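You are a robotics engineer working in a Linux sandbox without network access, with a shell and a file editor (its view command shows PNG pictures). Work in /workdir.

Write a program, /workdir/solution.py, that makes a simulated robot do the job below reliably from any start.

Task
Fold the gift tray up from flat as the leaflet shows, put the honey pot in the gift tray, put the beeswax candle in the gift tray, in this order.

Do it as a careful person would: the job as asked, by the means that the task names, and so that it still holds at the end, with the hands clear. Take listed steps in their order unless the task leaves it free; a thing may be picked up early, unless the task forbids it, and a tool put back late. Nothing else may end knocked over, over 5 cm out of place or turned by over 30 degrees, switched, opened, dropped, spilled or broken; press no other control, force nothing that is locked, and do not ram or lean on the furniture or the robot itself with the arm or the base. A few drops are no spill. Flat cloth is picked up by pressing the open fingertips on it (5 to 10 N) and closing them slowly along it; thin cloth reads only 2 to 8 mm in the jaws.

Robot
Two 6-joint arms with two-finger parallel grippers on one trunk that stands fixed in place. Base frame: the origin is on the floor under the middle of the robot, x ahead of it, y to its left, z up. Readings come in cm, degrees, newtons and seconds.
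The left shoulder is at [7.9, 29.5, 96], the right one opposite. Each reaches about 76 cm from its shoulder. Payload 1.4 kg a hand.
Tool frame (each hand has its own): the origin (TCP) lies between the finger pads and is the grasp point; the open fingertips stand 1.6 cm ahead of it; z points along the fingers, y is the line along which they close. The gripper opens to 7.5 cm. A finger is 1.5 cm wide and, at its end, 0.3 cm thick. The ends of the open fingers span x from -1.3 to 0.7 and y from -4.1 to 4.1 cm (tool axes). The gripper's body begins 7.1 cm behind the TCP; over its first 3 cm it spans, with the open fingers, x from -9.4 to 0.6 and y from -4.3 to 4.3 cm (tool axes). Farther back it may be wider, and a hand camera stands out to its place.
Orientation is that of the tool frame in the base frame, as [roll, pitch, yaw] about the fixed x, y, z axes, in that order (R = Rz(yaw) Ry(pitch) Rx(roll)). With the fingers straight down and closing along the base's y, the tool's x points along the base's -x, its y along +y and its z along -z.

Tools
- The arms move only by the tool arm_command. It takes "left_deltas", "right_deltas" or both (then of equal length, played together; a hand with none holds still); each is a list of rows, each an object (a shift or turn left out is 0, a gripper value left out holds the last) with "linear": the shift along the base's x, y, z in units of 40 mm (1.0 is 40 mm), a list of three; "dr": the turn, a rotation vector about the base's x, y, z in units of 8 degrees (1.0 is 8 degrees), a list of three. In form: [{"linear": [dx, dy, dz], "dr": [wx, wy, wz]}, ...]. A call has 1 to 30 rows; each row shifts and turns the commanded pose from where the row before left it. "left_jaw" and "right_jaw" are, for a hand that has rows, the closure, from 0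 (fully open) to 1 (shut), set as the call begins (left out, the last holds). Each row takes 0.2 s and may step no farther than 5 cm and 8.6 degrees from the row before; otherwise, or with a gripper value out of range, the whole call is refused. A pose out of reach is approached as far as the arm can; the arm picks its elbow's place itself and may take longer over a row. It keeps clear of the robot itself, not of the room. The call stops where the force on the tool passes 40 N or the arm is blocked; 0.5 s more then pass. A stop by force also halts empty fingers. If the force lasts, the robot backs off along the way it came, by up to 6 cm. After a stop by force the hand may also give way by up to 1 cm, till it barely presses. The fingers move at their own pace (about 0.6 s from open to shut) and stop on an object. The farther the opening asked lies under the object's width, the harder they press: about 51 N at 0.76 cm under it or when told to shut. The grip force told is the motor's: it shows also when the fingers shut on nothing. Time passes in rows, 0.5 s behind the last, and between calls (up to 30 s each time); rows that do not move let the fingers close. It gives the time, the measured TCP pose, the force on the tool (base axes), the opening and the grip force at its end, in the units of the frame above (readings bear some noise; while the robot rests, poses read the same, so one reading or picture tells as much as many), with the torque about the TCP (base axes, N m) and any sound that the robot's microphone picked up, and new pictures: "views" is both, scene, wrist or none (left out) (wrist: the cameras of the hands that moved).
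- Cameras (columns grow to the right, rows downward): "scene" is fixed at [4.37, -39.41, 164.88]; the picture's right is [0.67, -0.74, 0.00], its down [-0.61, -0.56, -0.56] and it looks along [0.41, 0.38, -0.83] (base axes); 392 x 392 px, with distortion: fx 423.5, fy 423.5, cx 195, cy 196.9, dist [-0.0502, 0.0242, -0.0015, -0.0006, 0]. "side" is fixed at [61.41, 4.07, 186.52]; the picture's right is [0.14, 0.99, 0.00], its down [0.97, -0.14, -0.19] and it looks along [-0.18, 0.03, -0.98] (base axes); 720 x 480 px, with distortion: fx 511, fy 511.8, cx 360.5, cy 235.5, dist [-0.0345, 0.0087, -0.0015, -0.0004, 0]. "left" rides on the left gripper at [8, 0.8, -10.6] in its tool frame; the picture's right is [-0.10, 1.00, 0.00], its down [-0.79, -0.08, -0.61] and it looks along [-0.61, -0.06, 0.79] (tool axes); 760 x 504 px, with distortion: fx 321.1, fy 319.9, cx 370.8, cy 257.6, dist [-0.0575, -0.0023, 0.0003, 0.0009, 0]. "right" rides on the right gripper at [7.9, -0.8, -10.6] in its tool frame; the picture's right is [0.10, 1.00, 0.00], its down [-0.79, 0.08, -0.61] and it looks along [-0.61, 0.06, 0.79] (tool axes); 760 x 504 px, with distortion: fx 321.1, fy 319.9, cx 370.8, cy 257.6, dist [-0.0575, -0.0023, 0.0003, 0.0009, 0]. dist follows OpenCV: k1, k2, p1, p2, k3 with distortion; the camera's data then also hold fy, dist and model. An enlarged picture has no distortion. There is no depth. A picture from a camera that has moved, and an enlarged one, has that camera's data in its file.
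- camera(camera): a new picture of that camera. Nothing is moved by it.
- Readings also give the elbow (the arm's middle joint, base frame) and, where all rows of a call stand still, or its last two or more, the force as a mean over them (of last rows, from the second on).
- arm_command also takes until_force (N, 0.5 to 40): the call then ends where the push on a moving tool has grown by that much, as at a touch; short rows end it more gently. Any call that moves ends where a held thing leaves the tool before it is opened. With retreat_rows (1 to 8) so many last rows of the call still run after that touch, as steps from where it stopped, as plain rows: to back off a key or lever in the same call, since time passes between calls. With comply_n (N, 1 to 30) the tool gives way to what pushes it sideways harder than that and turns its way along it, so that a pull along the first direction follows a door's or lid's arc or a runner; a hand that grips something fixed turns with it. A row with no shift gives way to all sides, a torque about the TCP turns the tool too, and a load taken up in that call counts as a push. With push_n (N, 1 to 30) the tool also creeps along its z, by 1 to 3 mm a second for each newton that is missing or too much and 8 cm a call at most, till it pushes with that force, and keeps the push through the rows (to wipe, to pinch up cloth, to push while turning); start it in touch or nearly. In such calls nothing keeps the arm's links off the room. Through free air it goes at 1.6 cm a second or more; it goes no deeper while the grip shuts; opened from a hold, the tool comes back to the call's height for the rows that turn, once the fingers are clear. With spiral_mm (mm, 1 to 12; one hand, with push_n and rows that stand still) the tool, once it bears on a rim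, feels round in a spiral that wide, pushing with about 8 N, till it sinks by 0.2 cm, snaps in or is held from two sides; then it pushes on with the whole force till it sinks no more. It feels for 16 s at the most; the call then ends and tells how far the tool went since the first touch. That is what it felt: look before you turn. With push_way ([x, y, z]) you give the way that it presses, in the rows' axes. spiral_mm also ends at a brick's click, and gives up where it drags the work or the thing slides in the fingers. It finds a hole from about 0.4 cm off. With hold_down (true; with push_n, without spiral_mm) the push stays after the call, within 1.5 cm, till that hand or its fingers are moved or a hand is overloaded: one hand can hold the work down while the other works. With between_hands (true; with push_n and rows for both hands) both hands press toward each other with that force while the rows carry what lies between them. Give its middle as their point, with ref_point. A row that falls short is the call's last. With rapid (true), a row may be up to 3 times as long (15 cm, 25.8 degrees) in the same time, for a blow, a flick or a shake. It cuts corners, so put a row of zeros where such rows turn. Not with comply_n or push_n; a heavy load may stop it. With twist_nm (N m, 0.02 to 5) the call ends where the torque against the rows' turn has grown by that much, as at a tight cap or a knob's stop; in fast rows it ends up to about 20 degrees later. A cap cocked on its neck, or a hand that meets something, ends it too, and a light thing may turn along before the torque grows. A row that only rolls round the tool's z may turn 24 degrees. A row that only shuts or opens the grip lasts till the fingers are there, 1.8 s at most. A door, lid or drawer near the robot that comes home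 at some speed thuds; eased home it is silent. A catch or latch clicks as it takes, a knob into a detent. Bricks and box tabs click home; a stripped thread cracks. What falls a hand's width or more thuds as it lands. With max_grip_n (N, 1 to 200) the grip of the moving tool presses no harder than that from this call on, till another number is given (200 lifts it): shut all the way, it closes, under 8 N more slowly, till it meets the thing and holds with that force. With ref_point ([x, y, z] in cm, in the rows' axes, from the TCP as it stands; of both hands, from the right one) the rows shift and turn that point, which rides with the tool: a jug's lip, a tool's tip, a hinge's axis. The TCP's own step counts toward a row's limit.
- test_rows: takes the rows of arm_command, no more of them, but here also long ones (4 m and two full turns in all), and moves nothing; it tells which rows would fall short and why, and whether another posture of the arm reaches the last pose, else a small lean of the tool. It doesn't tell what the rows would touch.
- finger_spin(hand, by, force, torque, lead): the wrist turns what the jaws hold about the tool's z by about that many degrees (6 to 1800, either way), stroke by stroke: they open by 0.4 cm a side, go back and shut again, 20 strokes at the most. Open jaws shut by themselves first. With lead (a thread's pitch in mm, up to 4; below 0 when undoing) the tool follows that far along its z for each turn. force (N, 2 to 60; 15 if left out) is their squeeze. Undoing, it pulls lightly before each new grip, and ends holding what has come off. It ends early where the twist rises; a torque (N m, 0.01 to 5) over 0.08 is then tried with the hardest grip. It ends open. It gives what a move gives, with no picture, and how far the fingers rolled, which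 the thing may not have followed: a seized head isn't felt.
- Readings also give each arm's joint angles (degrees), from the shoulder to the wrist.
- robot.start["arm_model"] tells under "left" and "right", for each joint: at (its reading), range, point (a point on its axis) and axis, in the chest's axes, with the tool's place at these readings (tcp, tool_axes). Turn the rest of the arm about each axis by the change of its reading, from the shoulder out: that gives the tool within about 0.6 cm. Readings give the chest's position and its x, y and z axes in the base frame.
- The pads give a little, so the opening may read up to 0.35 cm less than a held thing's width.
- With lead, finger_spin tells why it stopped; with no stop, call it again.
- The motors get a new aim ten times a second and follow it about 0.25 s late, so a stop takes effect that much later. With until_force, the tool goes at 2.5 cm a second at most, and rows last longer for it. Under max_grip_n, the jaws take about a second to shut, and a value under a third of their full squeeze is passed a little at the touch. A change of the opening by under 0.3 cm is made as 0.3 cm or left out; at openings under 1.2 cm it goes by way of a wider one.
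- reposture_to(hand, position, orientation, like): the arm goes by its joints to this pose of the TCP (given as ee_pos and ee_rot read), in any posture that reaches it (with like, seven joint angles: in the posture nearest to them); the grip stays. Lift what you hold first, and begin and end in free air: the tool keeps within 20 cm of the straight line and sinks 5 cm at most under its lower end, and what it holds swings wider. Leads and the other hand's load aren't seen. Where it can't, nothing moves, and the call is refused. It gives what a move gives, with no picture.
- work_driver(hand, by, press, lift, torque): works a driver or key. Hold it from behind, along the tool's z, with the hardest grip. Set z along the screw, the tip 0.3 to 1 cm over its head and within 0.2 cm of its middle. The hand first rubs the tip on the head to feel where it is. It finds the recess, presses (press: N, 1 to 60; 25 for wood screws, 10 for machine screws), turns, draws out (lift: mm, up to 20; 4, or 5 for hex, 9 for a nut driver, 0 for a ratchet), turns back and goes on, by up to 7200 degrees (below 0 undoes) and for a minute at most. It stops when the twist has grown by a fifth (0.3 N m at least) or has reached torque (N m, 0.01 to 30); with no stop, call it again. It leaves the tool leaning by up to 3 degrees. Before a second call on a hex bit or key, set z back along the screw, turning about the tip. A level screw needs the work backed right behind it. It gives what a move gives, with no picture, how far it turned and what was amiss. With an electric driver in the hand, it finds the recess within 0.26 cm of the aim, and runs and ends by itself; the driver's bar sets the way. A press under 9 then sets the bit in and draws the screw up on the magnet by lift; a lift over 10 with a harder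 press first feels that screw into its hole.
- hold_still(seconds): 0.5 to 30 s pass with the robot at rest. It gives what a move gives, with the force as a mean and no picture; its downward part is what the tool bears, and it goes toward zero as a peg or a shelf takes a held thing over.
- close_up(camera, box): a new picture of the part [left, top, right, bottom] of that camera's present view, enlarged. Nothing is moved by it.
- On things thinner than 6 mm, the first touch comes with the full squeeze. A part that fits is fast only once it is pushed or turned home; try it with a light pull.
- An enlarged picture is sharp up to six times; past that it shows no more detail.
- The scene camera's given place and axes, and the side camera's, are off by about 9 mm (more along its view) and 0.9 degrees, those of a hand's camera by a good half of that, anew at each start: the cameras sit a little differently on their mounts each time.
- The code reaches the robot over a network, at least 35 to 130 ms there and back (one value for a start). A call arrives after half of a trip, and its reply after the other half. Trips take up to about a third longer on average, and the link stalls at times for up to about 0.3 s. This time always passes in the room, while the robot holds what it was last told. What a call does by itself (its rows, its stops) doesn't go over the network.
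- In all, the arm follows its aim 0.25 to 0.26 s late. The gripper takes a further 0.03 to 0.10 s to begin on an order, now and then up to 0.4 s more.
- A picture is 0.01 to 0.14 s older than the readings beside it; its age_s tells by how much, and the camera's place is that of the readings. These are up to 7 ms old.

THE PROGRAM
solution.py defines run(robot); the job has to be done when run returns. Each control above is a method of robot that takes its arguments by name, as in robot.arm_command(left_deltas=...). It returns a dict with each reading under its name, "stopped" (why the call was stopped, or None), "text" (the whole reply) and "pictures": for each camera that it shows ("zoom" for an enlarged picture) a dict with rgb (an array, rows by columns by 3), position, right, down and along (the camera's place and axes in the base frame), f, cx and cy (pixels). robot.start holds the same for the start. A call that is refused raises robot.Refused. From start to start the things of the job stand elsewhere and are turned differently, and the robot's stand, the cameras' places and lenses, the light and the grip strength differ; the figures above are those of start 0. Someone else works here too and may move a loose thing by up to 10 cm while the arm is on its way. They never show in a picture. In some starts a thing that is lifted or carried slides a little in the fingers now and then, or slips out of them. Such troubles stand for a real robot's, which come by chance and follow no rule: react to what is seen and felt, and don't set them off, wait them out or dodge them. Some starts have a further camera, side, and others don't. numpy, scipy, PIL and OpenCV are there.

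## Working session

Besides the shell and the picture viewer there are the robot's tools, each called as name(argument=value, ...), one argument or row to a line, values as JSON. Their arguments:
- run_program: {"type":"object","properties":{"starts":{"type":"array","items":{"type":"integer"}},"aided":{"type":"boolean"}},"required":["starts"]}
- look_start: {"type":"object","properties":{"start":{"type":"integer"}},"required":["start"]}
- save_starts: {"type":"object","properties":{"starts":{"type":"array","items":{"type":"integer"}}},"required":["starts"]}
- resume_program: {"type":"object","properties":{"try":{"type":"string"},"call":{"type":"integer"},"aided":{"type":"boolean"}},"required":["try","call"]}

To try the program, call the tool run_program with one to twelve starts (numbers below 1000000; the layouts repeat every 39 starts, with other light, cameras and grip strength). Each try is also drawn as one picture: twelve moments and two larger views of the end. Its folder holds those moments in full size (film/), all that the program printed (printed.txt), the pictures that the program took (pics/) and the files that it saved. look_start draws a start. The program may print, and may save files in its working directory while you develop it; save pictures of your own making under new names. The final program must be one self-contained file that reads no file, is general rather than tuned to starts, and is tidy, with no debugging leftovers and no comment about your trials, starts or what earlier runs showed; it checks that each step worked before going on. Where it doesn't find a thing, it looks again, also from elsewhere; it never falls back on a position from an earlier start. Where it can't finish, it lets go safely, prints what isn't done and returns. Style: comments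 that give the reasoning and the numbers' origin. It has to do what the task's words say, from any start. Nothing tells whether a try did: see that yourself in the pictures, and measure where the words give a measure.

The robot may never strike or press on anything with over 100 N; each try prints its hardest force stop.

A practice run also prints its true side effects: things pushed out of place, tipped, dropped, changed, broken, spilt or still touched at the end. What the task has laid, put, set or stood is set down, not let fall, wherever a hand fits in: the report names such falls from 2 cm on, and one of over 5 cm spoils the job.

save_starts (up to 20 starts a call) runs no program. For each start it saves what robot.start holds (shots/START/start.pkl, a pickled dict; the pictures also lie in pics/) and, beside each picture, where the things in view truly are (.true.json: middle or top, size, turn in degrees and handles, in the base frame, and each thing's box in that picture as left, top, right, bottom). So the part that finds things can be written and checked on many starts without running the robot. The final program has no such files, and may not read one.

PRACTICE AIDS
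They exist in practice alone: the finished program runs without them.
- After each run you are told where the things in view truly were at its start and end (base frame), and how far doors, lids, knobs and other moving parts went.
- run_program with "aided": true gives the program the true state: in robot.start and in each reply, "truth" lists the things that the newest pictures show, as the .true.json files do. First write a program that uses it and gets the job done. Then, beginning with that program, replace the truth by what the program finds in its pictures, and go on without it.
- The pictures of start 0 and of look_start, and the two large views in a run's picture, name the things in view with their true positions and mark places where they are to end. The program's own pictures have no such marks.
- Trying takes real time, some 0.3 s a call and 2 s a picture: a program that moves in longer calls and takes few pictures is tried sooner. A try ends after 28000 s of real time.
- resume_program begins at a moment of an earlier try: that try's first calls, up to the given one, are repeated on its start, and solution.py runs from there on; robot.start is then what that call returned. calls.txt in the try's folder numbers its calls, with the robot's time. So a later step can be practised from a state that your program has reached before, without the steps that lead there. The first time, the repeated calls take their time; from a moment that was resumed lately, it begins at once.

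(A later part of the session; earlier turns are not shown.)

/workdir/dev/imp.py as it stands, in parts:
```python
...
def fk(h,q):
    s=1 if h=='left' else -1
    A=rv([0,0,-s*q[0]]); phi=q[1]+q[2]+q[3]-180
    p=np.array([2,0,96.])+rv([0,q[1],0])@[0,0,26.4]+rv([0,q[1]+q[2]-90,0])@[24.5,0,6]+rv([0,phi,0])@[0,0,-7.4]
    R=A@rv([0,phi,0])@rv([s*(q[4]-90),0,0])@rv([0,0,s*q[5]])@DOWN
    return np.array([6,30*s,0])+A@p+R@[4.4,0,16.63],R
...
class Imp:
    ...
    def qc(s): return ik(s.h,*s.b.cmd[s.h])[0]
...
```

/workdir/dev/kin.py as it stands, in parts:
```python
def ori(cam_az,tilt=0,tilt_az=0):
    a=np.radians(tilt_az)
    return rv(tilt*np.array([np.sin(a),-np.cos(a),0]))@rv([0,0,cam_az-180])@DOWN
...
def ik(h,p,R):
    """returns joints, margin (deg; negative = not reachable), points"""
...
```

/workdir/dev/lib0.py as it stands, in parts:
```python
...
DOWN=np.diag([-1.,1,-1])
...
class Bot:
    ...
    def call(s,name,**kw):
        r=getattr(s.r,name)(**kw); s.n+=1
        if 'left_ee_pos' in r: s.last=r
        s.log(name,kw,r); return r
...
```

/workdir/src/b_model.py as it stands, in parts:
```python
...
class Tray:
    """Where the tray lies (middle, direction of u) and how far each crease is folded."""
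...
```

```bash
cd /workdir; cat src/c_see.py; cat dev/kin.py dev/imp.py dev/lib0.py; cat mk.py last.sh mont.py
```

```text
# ---------------------------------------------------------------- seeing

class View:
    """One picture with its camera; the camera's pose may be corrected by a fit."""

    def __init__(self, picture):
        self.rgb = np.asarray(picture["rgb"])
        self.position = np.array(picture["position"], float)
        self.axes = np.array([picture["right"], picture["down"], picture["along"]], float)
        self.focal = np.array([picture["f"], picture.get("fy", picture["f"])], float)
        self.centre = np.array([picture["cx"], picture["cy"]], float)
        self.dist = picture.get("dist", [0.0] * 5)
        red, green, blue = cv2.split(cv2.GaussianBlur(self.rgb.astype(np.float32), (0, 0), 0.7))
        # Green against blue is 0.6 to 0.9 on the yellow card, lit or shaded, and under 0.35 on wood.
        self.yellow = (green - blue) / (green + blue + 16)
        dark = (np.maximum(red, green) < 62) & (self.yellow < 0.3)
        # Broad dark areas are the robot's hands; the card's dark cut edges are too thin to count.
        self.hidden = cv2.dilate(cv2.morphologyEx(dark.astype(np.uint8), cv2.MORPH_OPEN, np.ones((9, 9))),
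                                 np.ones((7, 7))).astype(np.float32)

    def project(self, points):
        local = (np.asarray(points, float) - self.position) @ self.axes.T
        depth = np.maximum(local[..., 2], 1e-3)
        x, y = local[..., 0] / depth, local[..., 1] / depth
        k1, k2, p1, p2, k3 = self.dist
        r = np.minimum(x * x + y * y, 3.0)
        gain = 1 + k1 * r + k2 * r * r + k3 * r ** 3
        bent = np.stack([x * gain + 2 * p1 * x * y + p2 * (r + 2 * x * x),
                         y * gain + p1 * (r + 2 * y * y) + 2 * p2 * x * y], -1)
        return np.clip(bent * self.focal + self.centre, -1e4, 1e4)

    def sample(self, image, pixels, outside=0.0):
        pixels = pixels.astype(np.float32)
        return cv2.remap(image, pixels[..., 0], pixels[..., 1], cv2.INTER_LINEAR,
                         borderMode=cv2.BORDER_CONSTANT, borderValue=outside)


def face_edges(tray, eye):
    """Edge points on the faces that are turned to the eye, and their outward directions."""
    rotations, shifts = tray.frames()
    rotation = rotations[EDGE_PANEL]
    points = np.einsum("nij,nj->ni", rotation, EDGE_PLACE) + shifts[EDGE_PANEL]
    normal = rotation[:, :, 2]
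    side = np.sign(np.einsum("ni,ni->n", eye - points, normal))
    return points + normal * side[:, None] * CARD / 2, np.einsum("nij,nj->ni", rotation, EDGE_OUT)


def covered(tray, eye, points, own=None):
    """Whether a panel (other than each point's own) lies between the eye and the points."""
    hit = np.zeros(len(points), bool)
    for k, (rotation, shift, panel) in enumerate(zip(*tray.frames(), PANELS.values())):
        a, b = (eye - shift) @ rotation, (points - shift) @ rotation
        t = a[2] / np.where(abs(a[2] - b[:, 2]) < 1e-9, 1e-9, a[2] - b[:, 2])
        cross = a[:2] + t[:, None] * (b[:, :2] - a[:2])
        outline = np.array(panel[3])
        edge = np.roll(outline, -1, 0) - outline
        offset = cross[:, None] - outline
        area = edge[:, 0] * offset[..., 1] - edge[:, 1] * offset[..., 0]
        inside = (area >= 0).all(1) | (area <= 0).all(1)
        hit |= inside & (t > 0) & (t < 1) & (True if own is None else own != k)
    return hit


def match_edges(view, tray, reach):
    """Looks across each visible model edge, up to reach pixels, for where the yellow ends.

    Returns which points were looked at, which were found, where, and the direction looked along.
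    """
    points, outward = face_edges(tray, view.position)
    pixels = view.project(points)
    across = view.project(points + 0.05 * outward) - pixels
    along = view.project(points + 0.05 * np.cross(tray.frames()[0][EDGE_PANEL][:, :, 2], outward)) - pixels
    normal = along[:, ::-1] * [1, -1] / (np.linalg.norm(along, axis=1, keepdims=True) + 1e-9)
    spread = np.einsum("ni,ni->n", normal, across)
    normal *= np.sign(spread)[:, None]
    # A face seen nearly edge-on (under 2.5 px per cm) shows too little yellow. An edge with more
    # card behind it shows only where its brown cut face is turned to the camera.
    to_eye = view.position - points
    to_eye /= np.linalg.norm(to_eye, axis=1, keepdims=True)
    behind = covered(tray, view.position, view.position + 3 * (points + 0.3 * outward - view.position), EDGE_PANEL)
    usable = (abs(spread) > 0.125) & ~covered(tray, view.position, points - 0.15 * outward, EDGE_PANEL)
    usable &= ~behind | (np.einsum("ni,ni->n", outward, to_eye) > 0.3) | (EDGE_PANEL == 0)
    usable &= view.sample(view.hidden, pixels[None], 1.0)[0] < 0.5
    steps = np.arange(-reach - 3, reach + 4)
    line = pixels[:, None] + steps[None, :, None] * normal[:, None]
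    profile = view.sample(view.yellow, line)
    inner = (profile[:, :-6] + profile[:, 1:-5] + profile[:, 2:-4]) / 3
    drop = inner - (profile[:, 4:-2] + profile[:, 5:-1]) / 2
    drop[(inner < 0.45) | (view.sample(view.hidden, line, 1.0)[:, 3:-3] > 0.5)] = 0
    weight = np.minimum(drop, 0.35) * np.exp(-0.5 * (steps[3:-3] / reach) ** 2) + 0.1 * drop
    peak = (drop >= np.roll(drop, 1, 1)) & (drop >= np.roll(drop, -1, 1))
    peak[:, [0, -1]] = False
    best = np.argmax(weight * peak, 1)
    rows = np.arange(len(best))
    found = usable & peak[rows, best] & (drop[rows, best] > 0.17)
    before, here, after = (drop[rows, np.clip(best + k, 0, 2 * reach)] for k in (-1, 0, 1))
    fine = np.clip(0.5 * (before - after) / np.minimum(before - 2 * here + after, -1e-6), -0.5, 0.5)
    return usable, found, pixels + (best - reach + fine)[:, None] * normal, normal
def ori(cam_az,tilt=0,tilt_az=0):
    a=np.radians(tilt_az)
    return rv(tilt*np.array([np.sin(a),-np.cos(a),0]))@rv([0,0,cam_az-180])@DOWN
LIM=np.array([[-148,173],[-88,118],[2,175],[-88,88],[2,178],[-118,118]],float)
def ik(h,p,R):
    """returns joints, margin (deg; negative = not reachable), points"""
    s=1 if h=='left' else -1
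    W=np.array(p,float)-R@[4.4,0,16.63]
    psi=np.degrees(np.arctan2(W[1]-30*s,W[0]-6))
    phi,a,b=Rot.from_matrix(rv([0,0,-psi])@R@DOWN.T).as_euler('YXZ',degrees=True)
    r=np.hypot(W[0]-6,W[1]-30*s)-2+7.4*np.sin(np.radians(phi)); z=W[2]-96+7.4*np.cos(np.radians(phi))
    d=np.hypot(r,z); L1,L2=26.4,25.224
    if d>L1+L2: return None,-(d-L1-L2)*5
    q2=np.degrees(np.arctan2(r,z)-np.arccos((L1*L1+d*d-L2*L2)/(2*L1*d)))
    q4=180-np.degrees(np.arccos((L1*L1+L2*L2-d*d)/(2*L1*L2)))+13.76
    q=np.array([-s*psi,q2,q4,phi-q2-q4+180,90+s*a,s*b])
    m=min(np.min(q-LIM[:,0]),np.min(LIM[:,1]-q),q4-13.76)
    return q,m
TIP=np.array([0.3,0,1.6])
def truth(b):
    return {t['name'].replace('gift tray ',''):t for t in b.last.get('truth',[])}
def angs(b):
    T=truth(b); g=T.get('gift tray')
    f=lambda n: ('%.1f'%T[n]['now']) if n in T else '?'
    return (f"c{g["centre"]} {g["yaw"]:.0f} t{g["tilt"]}" if g else '')+f" F{f('front wall')} B{f('back wall')} | L e{f('left front ear')},{f('left back ear')} w{f('left outer wall')},{f('left wall top')},{f('left inner wall')} | R e{f('right front ear')},{f('right back ear')} w{f('right outer wall')},{f('right wall top')},{f('right inner wall')}"
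def tipgo(b,h,p,R,tip=TIP,**kw):
    q=np.array(p,float)-R@tip
    m=ik(h,q,R)[1]
    if m<2: print('MARGIN',h,p,m)
    return b.go(h,q,R,**kw)
def tipof(b,h,tip=TIP):
    p,R=b.pose(h); return p+R@tip
class Tray:
    def __init__(s,b):
        g=truth(b)['gift tray']; s.c=np.array(g['centre'][:2]); a=g['yaw']%180
        s.a=a; s.u=np.array([np.cos(np.radians(a)),np.sin(np.radians(a))]); s.v=np.array([s.u[1],-s.u[0]])
    # u: along the tray toward the robot's left, v: away from the robot
    def P(s,u,v,z): return np.r_[s.c+u*s.u+v*s.v,74+z]
    def L(s,p): d=p[:2]-s.c; return np.round([d@s.u,d@s.v,p[2]-74],2)
def rep(b,T,h,tag='',tip=TIP):
    p,R=b.pose(h); c,C=b.cmd[h]
    s=b.last['stopped'] or ''
    s+=' '.join(f'{k}={v}' for k,v in b.last.items() if 'reach' in k or 'sound' in k or 'heard' in k)
    print(b.n,tag,h[0],'cmd',T.L(c+C@tip),'at',T.L(p+R@tip),'F',b.last[h+'_force'],angs(b),s)
KP=np.radians([80,80,80,10,10,10.])
DB=np.array([0.25,1.35,1.0,0.9,0.8,0.7])
def fk(h,q):
    s=1 if h=='left' else -1
    A=rv([0,0,-s*q[0]]); phi=q[1]+q[2]+q[3]-180
    p=np.array([2,0,96.])+rv([0,q[1],0])@[0,0,26.4]+rv([0,q[1]+q[2]-90,0])@[24.5,0,6]+rv([0,phi,0])@[0,0,-7.4]
    R=A@rv([0,phi,0])@rv([s*(q[4]-90),0,0])@rv([0,0,s*q[5]])@DOWN
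    return np.array([6,30*s,0])+A@p+R@[4.4,0,16.63],R
def jac(h,q,tip):
    p,R=fk(h,q); p=p+R@tip; J=np.zeros((3,6))
    for i in range(6):
        d=np.array(q,float); d[i]+=0.01; p2,R2=fk(h,d); J[:,i]=(p2+R2@tip-p)/100/np.radians(0.01)
    return J
class Imp:
    def __init__(s,b,h):
        s.b=b; s.h=h; s.tip=TIP.copy(); s.sync()
    def sync(s):
        p,R=s.b.pose(s.h); s.q=ik(s.h,p,R)[0]; s.F=np.zeros(3); s.sg=np.zeros(6)
    def des(s):
        p,R=fk(s.h,s.q); return p+R@s.tip,R
    def at(s):
        p,R=s.b.pose(s.h); return p+R@s.tip
    def qm(s): return ik(s.h,*s.b.pose(s.h))[0]
    def qc(s): return ik(s.h,*s.b.cmd[s.h])[0]
    def plan(s,ways,step=1.5,rstep=5.0):
        p,R=s.des(); F=s.F; out=[]
        for w in ways:
            q=np.array(w[0],float); Q=R if len(w)<2 or w[1] is None else w[1]; G=np.zeros(3) if len(w)<3 else np.array(w[2],float)
            a=rlog(Q@R.T); n=max(1,int(np.ceil(max(np.linalg.norm(q-p)/step,np.linalg.norm(a)/rstep,np.linalg.norm(G-F)/4))))
            for k in range(1,n+1):
                t=k/n; Rk=rv(a*t)@R; qd,m=ik(s.h,p+(q-p)*t-Rk@s.tip,Rk)
                if m<3: raise RuntimeError(f'margin {s.h} {p+(q-p)*t} {m} {qd}')
                d=qd-s.q; s.sg=np.where(abs(d)>0.01,np.sign(d),s.sg); s.q=qd
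                qc=qd+DB*s.sg+jac(s.h,qd,s.tip).T@(F+(G-F)*t)/KP
                out.append(fk(s.h,qc))
            p,R,F=q,Q,G
        s.F=F
        return s.b.rows(s.h,out,4.9,8.4)
    def go(s,p,R=None,F=(0,0,0),**kw): return s.path([(p,R,F)],**kw)
    def path(s,ways,step=1.5,rstep=5.0,jaw=None,wait=0,**kw):
        rows=s.plan(ways,step,rstep)+[{}]*wait; h=s.h
        if jaw is not None: kw[h+'_jaw']=jaw
        for i in range(0,len(rows),30):
            k=dict(kw)
            if i+30<len(rows): k.pop('views',None)
            r=s.b.call('arm_command',**{h+'_deltas':rows[i:i+30]},**k)
            if r['stopped']: print('STOP',r['stopped']); break
        return r
    def jgo(s,dq,n=1,wait=0,**kw):
        q0=s.qc(); out=[fk(s.h,q0+np.array(dq,float)*k/n) for k in range(1,n+1)]
        return s.b.call('arm_command',**{s.h+'_deltas':s.b.rows(s.h,out,4.9,8.4)+[{}]*wait},**kw)
    def rep(s,T,tag=''):
        b=s.b; x=b.last['stopped'] or ''
        x+=' '.join(f'{k[:22]}={v}' for k,v in b.last.items() if 'reach' in k or 'sound' in k or 'heard' in k)
        print(b.n,tag,s.h[0],T.L(s.des()[0]),'at',T.L(s.at()),'e',np.round(s.qc()-s.qm(),1),x,angs(b),file=OUT,flush=True)
OUT=open('out.txt','w')
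np.set_printoptions(precision=2,suppress=True,linewidth=200)
def resume(b,d,n):
    L=pickle.load(open(f'/workdir/runs/{d}/log.pkl','rb')); b.cmd={h:(p.copy(),R.copy()) for h,(p,R) in L[n]['cmd'].items()}
import numpy as np, pickle, time
from PIL import Image
from scipy.spatial.transform import Rotation as Rot
def rpy(a): return Rot.from_euler('xyz',a,degrees=True).as_matrix()
def rv(v): return Rot.from_rotvec(np.asarray(v,float),degrees=True).as_matrix()
def rlog(R): return Rot.from_matrix(R).as_rotvec(degrees=True)
DOWN=np.diag([-1.,1,-1])
LOG=[]
class Bot:
    def __init__(s,robot):
        s.r=robot; s.last=robot.start; s.cmd={}
        for h in('left','right'): s.cmd[h]=s.pose(h)
        s.n=0
        s.log('start',{},robot.start)
    def log(s,name,kw,r):
        d={k:v for k,v in r.items() if k!='pictures'}
        d['cams']={c:{a:b for a,b in p.items() if a!='rgb'} for c,p in r.get('pictures',{}).items()}
        for c,p in r.get('pictures',{}).items(): Image.fromarray(p['rgb']).save(f'p{s.n:03d}_{c}.png')
        d['call']=name; d['kw']=kw; d['n']=s.n; d['cmd']={h:(p.copy(),R.copy()) for h,(p,R) in s.cmd.items()}
        LOG.append(d); pickle.dump(LOG,open('log.pkl','wb'))
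    def call(s,name,**kw):
        r=getattr(s.r,name)(**kw); s.n+=1
        if 'left_ee_pos' in r: s.last=r
        s.log(name,kw,r); return r
    def pose(s,h): return np.array(s.last[h+'_ee_pos'],float),rpy(s.last[h+'_ee_rot'])
    def rows(s,h,ways,step=2.0,rstep=6.0):
        p,R=s.cmd[h]; out=[]
        for q,Q in ways:
            q=np.array(q,float); Q=R if Q is None else Q
            w=rlog(Q@R.T); n=max(1,int(np.ceil(max(np.linalg.norm(q-p)/step,np.linalg.norm(w)/rstep))))
            out+=[{'linear':((q-p)/n/4).tolist(),'dr':(w/n/8).tolist()}]*n
            p,R=q,Q
        s.cmd[h]=(p,R); return out
    def go(s,h,p,R=None,step=3.0,rstep=7.5,jaw=None,**kw): return s.path(h,[(p,R)],step,rstep,jaw,**kw)
    def path(s,h,ways,step=3.0,rstep=7.5,jaw=None,**kw):
        rows=s.rows(h,ways,step,rstep)
        if jaw is not None: kw[h+'_jaw']=jaw
        for i in range(0,len(rows),30):
            k=dict(kw)
            if i+30<len(rows): k.pop('views',None)
            r=s.call('arm_command',**{h+'_deltas':rows[i:i+30]},**k)
            if r['stopped']: break
        return r
    def show(s,h,tag=''):
        p,R=s.pose(h); c,C=s.cmd[h]; L=s.last
        print(s.n,tag,h[0],'t',L['clock'],'p',p,'err',np.round(p-c,2),np.round(rlog(R@C.T),1),'F',L[h+'_force'],'gap',L[h+'_finger_gap'],L['stopped'] or '')
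import sys,pickle,numpy as np
# mk.py exp [run call]: builds solution.py, with the commanded poses of that moment
s=''.join(open(f'dev/{n}.py').read() for n in ('lib0','kin','imp'))
if len(sys.argv)>2:
    L=pickle.load(open(f'runs/{sys.argv[2]}/log.pkl','rb')); c=L[int(sys.argv[3])]['cmd']
    s+='CMD={'+','.join(f"'{h}':(np.array({p.tolist()}),np.array({R.tolist()}))" for h,(p,R) in c.items())+'}\n'
open('solution.py','w').write(s+open(f'dev/{sys.argv[1]}.py').read())
#!/bin/bash
ls -d /workdir/runs/* | sort -t/ -k4 -n | tail -${1:-1}
import sys,glob
from PIL import Image, ImageDraw
# usage: mont.py run cols scale names...
d=sys.argv[1]
if d=='last': d=sorted(glob.glob('runs/*'),key=lambda s:int(s.split('/')[1].split('_')[0]))[-1]
elif not d.startswith('runs'): d=glob.glob(f'runs/{int(d):03d}_*')[0]
cols=int(sys.argv[2]); sc=float(sys.argv[3]); fs=[]
for n in sys.argv[4:]: fs+=sorted(glob.glob(f'{d}/{n}*.png'))
ims=[Image.open(f).convert('RGB') for f in fs]
W=int(max(i.width for i in ims)*sc);H=int(max(i.height for i in ims)*sc)
m=Image.new('RGB',(W*min(cols,len(ims)),H*((len(ims)+cols-1)//cols)))
for k,(i,f) in enumerate(zip(ims,fs)):
    s=min(W/i.width,H/i.height); i=i.resize((int(i.width*s),int(i.height*s)),Image.LANCZOS); ImageDraw.Draw(i).text((3,3),f.split('/')[-1],fill=(255,0,0)); m.paste(i,((k%cols)*W,(k//cols)*H))
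m.save('v.png'); print(m.size)
```

View /workdir/start0/pics/000_side.png

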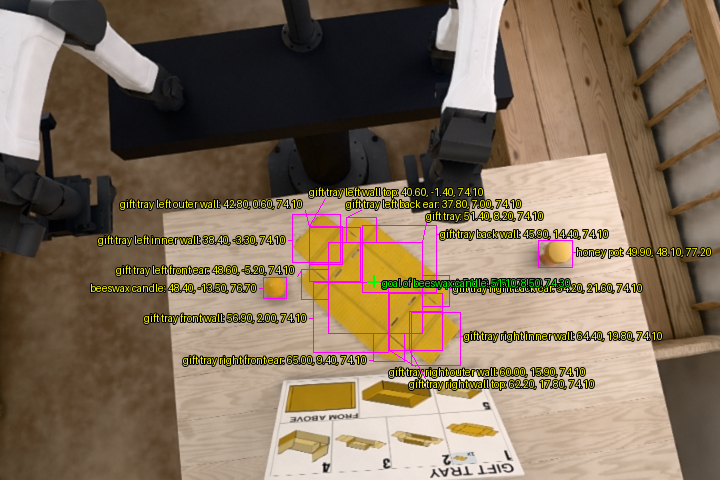

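```bash
cd /workdir; ls runs; cat dev/e9.py dev/e11.py; python3 -c "
import pickle
s=pickle.load(open('shots/18/start.pkl','rb'));print(s.keys())
import json;print(open('shots/18/pics/000_scene.true.json').read()[:3000])"; ls shots/18 shots/18/pics
```

```text
003_start1
004_start37
005_start37
006_start37
007_start11
007_start15
007_start20
007_start37
008_start20
008_start37
009_start16
009_start26
009_start33
010_start18
011_start18
012_start18
013_start18
014_start18
015_start18
016_start18
def run(robot):
    b=Bot(robot); b.cmd=CMD
    b.call('arm_command',right_deltas=[{}],views='both')
    T=Tray(b); A=Imp(b,'left'); B=Imp(b,'right')
    Rb=ori(-80,30,10); sy=-np.sign(Rb[2,1]); B.tip=np.array([0.3,sy*3.75,1.6])
    B.go(T.P(-3,-13,6),Rb,jaw=0,step=2,rstep=7); B.rep(T)
    Ra=ori(150,35,-80)
    A.go(T.P(4,-1.5,3),Ra,jaw=1,step=3,rstep=7)
    A.go(T.P(4,-1.5,0.3),Ra,step=0.7)
    A.go(T.P(4,-1.5,0.3),Ra,[0,0,-14],step=0.7); A.rep(T)
    B.go(T.P(-3,-12.0,-1.8),Rb,step=1.5); B.rep(T)
    B.go(T.P(-3,-9.0,-1.8),Rb,step=1,views='both'); B.rep(T)
    def arc(a,r=3.5): return T.P(-3,-5.65-r*np.cos(np.radians(a)),r*np.sin(np.radians(a)))
    for a in (-10,10,30):
        B.go(arc(a),Rb,step=0.5,views='wrist'); B.rep(T,f'up{a}')
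        B.go(arc(-28),Rb,step=0.5,wait=2,views='wrist'); B.rep(T,'down')
    for a in (45,60,75,90,105,120):
        B.path([(arc(x),Rb) for x in range(0,a+1,15)],step=0.7,views='wrist'); B.rep(T,f'up{a}')
        B.path([(arc(x),Rb) for x in range(a-15,-16,-15)],step=0.7,wait=2,views='wrist'); B.rep(T,'down')
    b.call('hold_still',seconds=10); b.call('camera',camera='side'); b.call('arm_command',right_deltas=[{}],views='both'); B.rep(T,'rest')
def run(robot):
    b=Bot(robot); b.cmd=CMD
    b.call('arm_command',right_deltas=[{}],views='both')
    T=Tray(b); A=Imp(b,'left'); B=Imp(b,'right'); B.tip=np.zeros(3)
    def wall(a,r=3.6,dz=0.0):
        return T.P(0,-5.65-r*np.cos(np.radians(a)),0.15+dz+r*np.sin(np.radians(a))),ori(T.a-180,90-a,T.a-90)
    # carry the blank round
    p,R=B.des(); Q=rv([0,0,50-T.a]); c0=T.P(0,0,0); c1=np.array([43,-3,74.])
    B.path([(p+[0,0,1.5],R),(c1+Q@(p-c0)+[0,0,1.5],Q@R),(c1+Q@(p-c0),Q@R)],step=1.5,views='both'); B.rep(T)
    def free(a):
        p,R=wall(a,5.0)
        B.go(p,R,jaw=0,step=0.9,wait=3,views='wrist'); B.rep(T,'open')
    T=Tray(b); free(60)
    for a,t in ((90,0),(90,10),(90,20),(120,0),(140,0),(140,10),(150,0)):
        T=Tray(b); a0=max(truth(b)['back wall']['now'],50)
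        B.go(*wall(a0),step=0.7,wait=1)
        B.path([],jaw=1,wait=4,views='wrist'); B.rep(T,'grip')
        B.path([wall(x) for x in np.linspace(a0,a,5)[1:]],step=0.7,rstep=7,views='wrist'); B.rep(T,f'up{a}')
        if t: b.call('hold_still',seconds=t)
        a1=max(a-45,50)
        B.path([wall(x) for x in np.linspace(a,a1,4)[1:]],step=0.7,rstep=7,views='wrist'); B.rep(T,f'back')
        T=Tray(b); free(a1)
        if t==20:
            b.call('hold_still',seconds=10); b.call('arm_command',right_deltas=[{}],views='both'); B.rep(T,'rest')
dict_keys(['stopped', 'text', 'clock', 'left_ee_pos', 'left_ee_rot', 'left_force', 'left_wrist_torque', 'left_finger_gap', 'left_finger_force', 'left_joint angles', 'left_elbow', 'right_ee_pos', 'right_ee_rot', 'right_force', 'right_wrist_torque', 'right_finger_gap', 'right_finger_force', 'right_joint angles', 'right_elbow', 'chest position', 'chest axes', 'pictures', 'arm_model'])
{"time_s": 0.0, "things": [{"name": "gift tray", "centre": [45.7, -5.5, 74.1], "size": [17.6, 11.3, 0.3], "yaw": 101.0, "tilt": 0, "foot_top_z": [74.0, 74.3], "box": [193, 211, 241, 270]}, {"name": "honey pot", "centre": [54.4, 23.1, 77.2], "size": [5.2, 5.2, 6.5], "yaw": -56.0, "tilt": 0, "foot_top_z": [74.0, 80.5], "box": [133, 302, 158, 334]}, {"name": "gift tray inside", "top": [45.3, -5.5, 74.3], "size": [13.2, 8.6], "yaw": 101.0}, {"name": "beeswax candle", "centre": [54.9, -38.1, 76.7], "size": [4.6, 4.6, 5.4], "yaw": -68.0, "tilt": 0, "foot_top_z": [74.0, 79.4], "box": [213, 140, 228, 158]}, {"name": "gift tray right inner wall", "centre": [42.2, 11.6, 74.1], "handles": [[41.9, 13.4, 74.1]], "moves": "turns", "axis": [0.98, 0.2, 0.0], "pivot": [42.7, 9.1, 74.1], "now": -0.0, "shut_open": [90.0, 0.0], "box": [189, 284, 234, 310]}, {"name": "gift tray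 left inner wall", "centre": [49.1, -22.5, 74.1], "handles": [[49.5, -24.3, 74.1]], "moves": "turns", "axis": [-0.98, -0.2, 0.0], "pivot": [48.6, -20.0, 74.1], "now": -0.0, "shut_open": [90.0, 0.0], "box": [205, 183, 241, 199]}, {"name": "gift tray left back ear", "centre": [39.8, -17.8, 74.1], "handles": [[40.6, -19.7, 74.1]], "moves": "turns", "axis": [-0.98, -0.2, 0.0], "pivot": [39.2, -15.4, 74.1], "now": 0.0, "shut_open": [90.0, 0.0], "box": [242, 203, 259, 218]}]}
shots/18:
pics
start.pkl

shots/18/pics:
000_left.json
000_left.png
000_left.true.json
000_right.json
000_right.png
000_right.true.json
000_scene.json
000_scene.png
000_scene.true.json
000_side.json
000_side.png
000_side.true.json
```

```bash
cd /workdir; cat dev/tfit.py t.py dev/cam.py; for d in runs/*; do echo $d $(ls $d/p*_left.png 2>/dev/null | wc -l) $(ls $d/p*_right.png 2>/dev/null | wc -l); done; cat edges.py | head -40
```

```text
import pickle,sys,glob,copy
from PIL import Image
for n in ('a_base','b_model','c_see'): exec(open(f'/workdir/src/{n}.py').read())
np.set_printoptions(precision=2,suppress=True,linewidth=200)
TN={('wall',-1):'front wall',('wall',1):'back wall'}
for e,en in((-1,'left'),(1,'right')):
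    for s,sn in((-1,'front'),(1,'back')): TN['ear',e,s]=f'{en} {sn} ear'
    TN['outer',e]=f'{en} outer wall'; TN['top',e]=f'{en} wall top'; TN['inner',e]=f'{en} inner wall'
def true_tray(truth,folds=None):
    T={t['name'].replace('gift tray ',''):t for t in truth}; g=T['gift tray']
    tr=Tray(g['centre'],g['yaw'],folds); tr.middle[2]=g['centre'][2]-0.15 if g['centre'][2]>74.25 else 74
    for h,n in TN.items():
        if n in T: tr.folds[h]=T[n]['now']
    A=[];B=[]
    for h,n in TN.items():
        if n in T and PANELS[h][0]=='floor': A.append(PANELS[h][1]); B.append(T[n]['pivot'][:2])
    if len(A)>=3:
        A=np.array(A,float);B=np.array(B); a=A-A.mean(0); b=B-B.mean(0)
        y=np.degrees(np.arctan2((a[:,0]*b[:,1]-a[:,1]*b[:,0]).sum(),(a*b).sum()))
        tr.yaw+=np.clip(wrap(y-tr.yaw),-.5,.5)
    return tr
def draw(view,tray,reach=4):
    im=view.rgb.copy(); us,fo,px,nm=match_edges(view,tray,reach)
    P=view.project(face_edges(tray,view.position)[0])
    for p,u,f in zip(P,us,fo):
        if u: cv2.circle(im,(int(round(p[0])),int(round(p[1]))),1,(0,255,0) if f else (255,0,0),-1)
    return im
exec(open('dev/tfit.py').read())
def camfit(v,tr):
    p0,A0=v.position.copy(),v.axes.copy(); x=np.zeros(6); piv=p0+13*A0[2]
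    def put(x):
        R=turn(x[3:]); v.position=piv+R@(p0-piv)+x[:3]; v.axes=A0@R.T
    for reach in (30,30,20,12,8,5,4):
        put(x); us,fo,px,nm=match_edges(v,tr,reach); P=face_edges(tr,v.position)[0][fo]
        def res(x): put(x); return np.einsum('ni,ni->n',v.project(P)-px[fo],nm[fo])
        for it in range(3):
            r=res(x); J=np.array([(res(x+1e-3*e)-r)/1e-3 for e in np.eye(6)]).T
            w=1/(1+(r/(reach/4))**2); W=np.diag(1/np.array([1,1,1,4,4,4.])**2)*4
            x=x-np.linalg.solve(J.T@(J*w[:,None])+W,J.T@(w*r)+W@x)
    r=res(x); return x,us.sum(),fo.sum(),np.median(abs(r))
ims=[]
for d,ns in (('012_start18',(0,3,6,10,16)),('016_start18',(3,8,14,22)),('009_start26',(0,)),('009_start33',(0,))):
    L=pickle.load(open(f'runs/{d}/log.pkl','rb'))
    for n in ns:
        for c in ('left','right'):
            if c not in L[n]['cams']: continue
            pic=dict(L[n]['cams'][c]); pic['rgb']=np.array(Image.open(f'runs/{d}/p{n:03d}_{c}.png'))
            v=View(pic); tr=true_tray(L[n]['truth']); print(d,n,c,*camfit(v,tr)); ims.append(draw(v,tr))
m=np.vstack([np.hstack([ims[i] for i in r]) for r in ((2,4),(5,6))]); Image.fromarray(m).save('v.png')
import cv2
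def project(c,P):
    d=np.asarray(P,float)-c['position']; z=d@c['along']; zz=np.maximum(z,1e-3)
    x=d@c['right']/zz; y=d@c['down']/zz
    if 'dist' in c:
        k1,k2,p1,p2,k3=c['dist']; r=np.minimum(x*x+y*y,3.0); g=1+k1*r+k2*r*r+k3*r**3
        x,y=x*g+2*p1*x*y+p2*(r+2*x*x),y*g+p1*(r+2*y*y)+2*p2*x*y
    return np.stack([c['f']*x+c['cx'],c.get('fy',c['f'])*y+c['cy']],-1)
def topview(c,x0,x1,y0,y1,S,z=74.0):
    X,Y=np.meshgrid(x1-np.arange(int((x1-x0)*S))/S,y1-np.arange(int((y1-y0)*S))/S,indexing='ij')
    uv=project(c,np.stack([X,Y,np.full_like(X,z)],-1)).astype('f4')
    return cv2.remap(c['rgb'],uv[...,0],uv[...,1],cv2.INTER_LINEAR)
runs/003_start1 0 0
runs/004_start37 10 1
runs/005_start37 5 1
runs/006_start37 4 1
runs/007_start11 2 1
runs/007_start15 2 1
runs/007_start20 2 1
runs/007_start37 2 1
runs/008_start20 2 1
runs/008_start37 2 1
runs/009_start16 3 1
runs/009_start26 3 1
runs/009_start33 3 1
runs/010_start18 1 1
runs/011_start18 1 24
runs/012_start18 1 31
runs/013_start18 0 22
runs/014_start18 0 22
runs/015_start18 0 8
runs/016_start18 0 17
import pickle,json,numpy as np,cv2
exec(open('dev/cam.py').read())
from PIL import Image,ImageDraw
ims=[]
for s in range(39):
    st=pickle.load(open(f'shots/{s}/start.pkl','rb'))
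    c=st['pictures']['side']; c={k:(np.array(v) if isinstance(v,list) else v) for k,v in c.items()}
    im=Image.fromarray(topview(c,0,80,-55,55,2.0)); d=ImageDraw.Draw(im)
    for x in (10,20,30): d.line([(0,(80-x)*2),(12,(80-x)*2)],fill=(255,0,0)); d.line([(208,(80-x)*2),(220,(80-x)*2)],fill=(255,0,0))
    d.text((2,2),str(s),fill=(255,0,0)); ims.append(im)
m=Image.new('RGB',(220*7,160*6))
for k,i in enumerate(ims): m.paste(i,(k%7*220,k//7*160))
m.save('v.png')
```

```bash
cd /workdir; cat > dev/e12.py <<'EOF'
def run(robot):
    b=Bot(robot)
    for h in b.cmd: b.cmd[h]=(b.cmd[h][0],DOWN.copy())
    T=Tray(b); rng=np.random.default_rng(1)
    for h,s in (('left',1),('right',-1)):
        home=ik(h,*b.cmd[h])[0]; A=Imp(b,h); k=0
        def jto(q,**kw):
            q0=A.qc(); out=[fk(h,q0+(q-q0)*t) for t in np.linspace(0,1,int(abs(q-q0).max()/6)+2)[1:]]
            rows=b.rows(h,out,4.9,8.4)
            for i in range(0,len(rows),30):
                r=b.call('arm_command',**{h+'_deltas':rows[i:i+30]},**(kw if i+30>=len(rows) else {}))
                if r['stopped'] or any('reach' in x for x in r): print('PROBLEM',h,k,r['stopped'])
        while k<14:
            p=np.r_[T.c+rng.uniform(-7,7,2)+[-3,s*4],rng.uniform(85,92)]
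            R=ori(rng.uniform(-180,180),rng.uniform(0,45),rng.choice([90,-90,-90*s,0])+rng.uniform(-15,15))
            q,m=ik(h,p,R)
            if m<8 or p[0]<33: continue
            look=R@np.array([-0.61,0,0.79]); cam=p+R@[8,0,-10.6]
            d=np.r_[T.c,74]-cam
            if look@d/np.linalg.norm(d)<np.cos(np.radians(30)): continue
            k+=1; jto(q,views='wrist')
        jto(home)
EOF
python3 mk.py e12
```

```text
(no output)
```

run_program(
  starts=[18,33,5],
  aided=true,
)

```text
start 18: the program ran to its end; ended at 111 s after 30 calls; force stops 0; side effects: none; picture: runs/017_start18/film.png
truly, at the start (base frame, cm): gift tray middle [45.7, -5.5, 74.1], turned 101.0 degrees; honey pot middle [54.4, 23.1, 77.2], turned -56.0 degrees; gift tray inside top [45.3, -5.5, 74.3], turned 101.0 degrees; beeswax candle middle [54.9, -38.1, 76.7], turned -68.0 degrees; gift tray right inner wall middle [42.2, 11.6, 74.1], turned to -0.0 degrees (shut 90.0, open 0.0); gift tray left inner wall middle [49.1, -22.5, 74.1], turned to -0.0 degrees (shut 90.0, open 0.0); gift tray left back ear middle [39.8, -17.8, 74.1], turned to 0.0 degrees (shut 90.0, open 0.0)
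truly, at the end (base frame, cm): gift tray middle [45.7, -5.5, 74.1], turned 101.0 degrees; honey pot middle [54.4, 23.1, 77.2], turned -56.0 degrees; gift tray inside top [45.3, -5.5, 74.3], turned 101.0 degrees; beeswax candle middle [54.9, -38.1, 76.7], turned -68.0 degrees; gift tray right inner wall middle [42.2, 11.6, 74.1], turned to -0.0 degrees (shut 90.0, open 0.0); gift tray left inner wall middle [49.1, -22.5, 74.1], turned to -0.0 degrees (shut 90.0, open 0.0); gift tray left back ear middle [39.8, -17.8, 74.1], turned to 0.0 degrees (shut 90.0, open 0.0)
truly, parts that move: gift tray right inner wall turns from 90 (shut) to 0 (open) degrees: -0 at the start, -0 to -0 on the way, -0 at the end; gift tray left inner wall turns from 90 (shut) to 0 (open) degrees: -0 at the start, -0 to -0 on the way, -0 at the end; gift tray left back ear turns from 90 (shut) to 0 (open) degrees: 0 at the start, 0 to 0 on the way, 0 at the end; gift tray right outer wall turns from 90 (shut) to 0 (open) degrees: 0 at the start, 0 to 0 on the way, 0 at the end; gift tray right wall top turns from 90 (shut) to 0 (open) degrees: -0 at the start, -0 to -0 on the way, -0 at the end; gift tray right back ear turns from 90 (shut) to 0 (open) degrees: -0 at the start, -0 to -0 on the way, -0 at the end; gift tray right front ear turns from 90 (shut) to 0 (open) degrees: -0 at the start, -0 to -0 on the way, -0 at the end; gift tray back wall turns from 90 (shut) to 0 (open) degrees: -0 at the start, -0 to -0 on the way, -0 at the end

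start 33: the program ran to its end; ended at 127 s after 31 calls; force stops 0; side effects: none; picture: runs/017_start33/film.png
truly, at the start (base frame, cm): gift tray middle [39.6, 9.3, 74.1], turned 93.0 degrees; honey pot middle [44.6, 43.3, 77.2], turned -72.0 degrees; gift tray inside top [39.2, 9.3, 74.3], turned 93.0 degrees; beeswax candle middle [46.9, -22.8, 76.7], turned -105.0 degrees; gift tray right inner wall middle [38.7, 26.7, 74.1], turned to -0.0 degrees (shut 90.0, open 0.0); gift tray right wall top middle [38.8, 23.7, 74.1], turned to -0.0 degrees (shut 90.0, open 0.0); gift tray right outer wall middle [39.0, 20.8, 74.1], turned to 0.0 degrees (shut 90.0, open 0.0); gift tray right back ear middle [30.9, 19.8, 74.1], turned to -0.0 degrees (shut 90.0, open 0.0); gift tray right front ear middle [47.2, 20.6, 74.1], turned to -0.0 degrees (shut 90.0, open 0.0); gift tray left back ear middle [32.0, -2.1, 74.1], turned to 0.0 degrees (shut 90.0, open 0.0); gift tray left inner wall middle [40.4, -8.1, 74.1], turned to -0.0 degrees (shut 90.0, open 0.0); gift tray left wall top middle [40.3, -5.2, 74.1], turned to -0.0 degrees (shut 90.0, open 0.0); gift tray left outer wall middle [40.1, -2.2, 74.1], turned to 0.0 degrees (shut 90.0, open 0.0); gift tray back wall middle [31.3, 8.9, 74.1], turned to -0.0 degrees (shut 90.0, open 0.0); gift tray front wall middle [47.9, 9.7, 74.1], turned to -0.0 degrees (shut 90.0, open 0.0); gift tray left front ear middle [48.3, -1.3, 74.1], turned to -0.0 degrees (shut 90.0, open 0.0)
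truly, at the end (base frame, cm): gift tray middle [39.6, 9.3, 74.1], turned 93.0 degrees; honey pot middle [44.6, 43.3, 77.2], turned -72.0 degrees; gift tray inside top [39.2, 9.3, 74.3], turned 93.0 degrees; beeswax candle middle [46.9, -22.8, 76.7], turned -105.0 degrees; gift tray right inner wall middle [38.7, 26.7, 74.1], turned to -0.0 degrees (shut 90.0, open 0.0); gift tray right wall top middle [38.8, 23.7, 74.1], turned to -0.0 degrees (shut 90.0, open 0.0); gift tray right outer wall middle [39.0, 20.8, 74.1], turned to 0.0 degrees (shut 90.0, open 0.0); gift tray right front ear middle [47.2, 20.6, 74.1], turned to -0.0 degrees (shut 90.0, open 0.0); gift tray right back ear middle [30.9, 19.8, 74.1], turned to -0.0 degrees (shut 90.0, open 0.0); gift tray left back ear middle [32.0, -2.1, 74.1], turned to 0.0 degrees (shut 90.0, open 0.0); gift tray front wall middle [47.9, 9.7, 74.1], turned to -0.0 degrees (shut 90.0, open 0.0); gift tray back wall middle [31.3, 8.9, 74.1], turned to -0.0 degrees (shut 90.0, open 0.0); gift tray left wall top middle [40.3, -5.2, 74.1], turned to -0.0 degrees (shut 90.0, open 0.0); gift tray left inner wall middle [40.4, -8.1, 74.1], turned to -0.0 degrees (shut 90.0, open 0.0); gift tray left outer wall middle [40.1, -2.2, 74.1], turned to 0.0 degrees (shut 90.0, open 0.0); gift tray left front ear middle [48.3, -1.3, 74.1], turned to -0.0 degrees (shut 90.0, open 0.0)
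truly, parts that move: gift tray right inner wall turns from 90 (shut) to 0 (open) degrees: -0 at the start, -0 to -0 on the way, -0 at the end; gift tray right wall top turns from 90 (shut) to 0 (open) degrees: -0 at the start, -0 to -0 on the way, -0 at the end; gift tray right outer wall turns from 90 (shut) to 0 (open) degrees: 0 at the start, 0 to 0 on the way, 0 at the end; gift tray right back ear turns from 90 (shut) to 0 (open) degrees: -0 at the start, -0 to -0 on the way, -0 at the end; gift tray right front ear turns from 90 (shut) to 0 (open) degrees: -0 at the start, -0 to -0 on the way, -0 at the end; gift tray left back ear turns from 90 (shut) to 0 (open) degrees: 0 at the start, 0 to 0 on the way, 0 at the end; gift tray left inner wall turns from 90 (shut) to 0 (open) degrees: -0 at the start, -0 to -0 on the way, -0 at the end; gift tray left wall top turns from 90 (shut) to 0 (open) degrees: -0 at the start, -0 to -0 on the way, -0 at the end
PROBLEM left 6 None
PROBLEM left 7 None
PROBLEM left 10 None
PROBLEM left 14 None

start 5: the program ran to its end; ended at 117 s after 30 calls; force stops 0; side effects: none; picture: runs/017_start5/film.png
truly, at the start (base frame, cm): gift tray middle [32.2, 11.4, 74.1], turned -67.0 degrees; honey pot middle [39.8, 35.5, 77.2], turned -59.0 degrees; gift tray inside top [32.6, 11.6, 74.3], turned -67.0 degrees; beeswax candle middle [39.9, -23.2, 76.7], turned -86.0 degrees; gift tray right front ear middle [29.0, -1.9, 74.1], turned to -0.0 degrees (shut 90.0, open 0.0); gift tray right wall top middle [37.9, -1.9, 74.1], turned to -0.0 degrees (shut 90.0, open 0.0); gift tray right outer wall middle [36.8, 0.9, 74.1], turned to 0.0 degrees (shut 90.0, open 0.0); gift tray right inner wall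 middle [39.1, -4.6, 74.1], turned to -0.0 degrees (shut 90.0, open 0.0); gift tray front wall middle [24.6, 8.1, 74.1], turned to -0.0 degrees (shut 90.0, open 0.0); gift tray right back ear middle [44.1, 4.6, 74.1], turned to -0.0 degrees (shut 90.0, open 0.0); gift tray back wall middle [39.8, 14.7, 74.1], turned to -0.0 degrees (shut 90.0, open 0.0); gift tray left front ear middle [20.4, 18.3, 74.1], turned to -0.0 degrees (shut 90.0, open 0.0); gift tray left inner wall middle [25.3, 27.4, 74.1], turned to -0.0 degrees (shut 90.0, open 0.0); gift tray left outer wall middle [27.7, 22.0, 74.1], turned to 0.0 degrees (shut 90.0, open 0.0); gift tray left wall top middle [26.5, 24.7, 74.1], turned to -0.0 degrees (shut 90.0, open 0.0); gift tray left back ear middle [35.4, 24.7, 74.1], turned to 0.0 degrees (shut 90.0, open 0.0)
truly, at the end (base frame, cm): gift tray middle [32.2, 11.4, 74.1], turned -67.0 degrees; honey pot middle [39.8, 35.5, 77.2], turned -59.0 degrees; gift tray inside top [32.6, 11.6, 74.3], turned -67.0 degrees; beeswax candle middle [39.9, -23.2, 76.7], turned -86.0 degrees; gift tray right front ear middle [29.0, -1.9, 74.1], turned to -0.0 degrees (shut 90.0, open 0.0); gift tray right wall top middle [37.9, -1.9, 74.1], turned to -0.0 degrees (shut 90.0, open 0.0); gift tray right outer wall middle [36.8, 0.9, 74.1], turned to 0.0 degrees (shut 90.0, open 0.0); gift tray right inner wall middle [39.1, -4.6, 74.1], turned to -0.0 degrees (shut 90.0, open 0.0); gift tray front wall middle [24.6, 8.1, 74.1], turned to -0.0 degrees (shut 90.0, open 0.0); gift tray right back ear middle [44.1, 4.6, 74.1], turned to -0.0 degrees (shut 90.0, open 0.0); gift tray back wall middle [39.8, 14.7, 74.1], turned to -0.0 degrees (shut 90.0, open 0.0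); gift tray left front ear middle [20.4, 18.3, 74.1], turned to -0.0 degrees (shut 90.0, open 0.0); gift tray left inner wall middle [25.3, 27.4, 74.1], turned to -0.0 degrees (shut 90.0, open 0.0); gift tray left outer wall middle [27.7, 22.0, 74.1], turned to 0.0 degrees (shut 90.0, open 0.0); gift tray left wall top middle [26.5, 24.7, 74.1], turned to -0.0 degrees (shut 90.0, open 0.0); gift tray left back ear middle [35.4, 24.7, 74.1], turned to 0.0 degrees (shut 90.0, open 0.0)
truly, parts that move: gift tray right front ear turns from 90 (shut) to 0 (open) degrees: -0 at the start, -0 to -0 on the way, -0 at the end; gift tray right wall top turns from 90 (shut) to 0 (open) degrees: -0 at the start, -0 to -0 on the way, -0 at the end; gift tray right outer wall turns from 90 (shut) to 0 (open) degrees: 0 at the start, 0 to 0 on the way, 0 at the end; gift tray right inner wall turns from 90 (shut) to 0 (open) degrees: -0 at the start, -0 to -0 on the way, -0 at the end; gift tray front wall turns from 90 (shut) to 0 (open) degrees: -0 at the start, -0 to -0 on the way, -0 at the end; gift tray right back ear turns from 90 (shut) to 0 (open) degrees: -0 at the start, -0 to -0 on the way, -0 at the end; gift tray back wall turns from 90 (shut) to 0 (open) degrees: -0 at the start, -0 to -0 on the way, -0 at the end; gift tray left front ear turns from 90 (shut) to 0 (open) degrees: -0 at the start, -0 to -0 on the way, -0 at the end
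PROBLEM left 12 None
```

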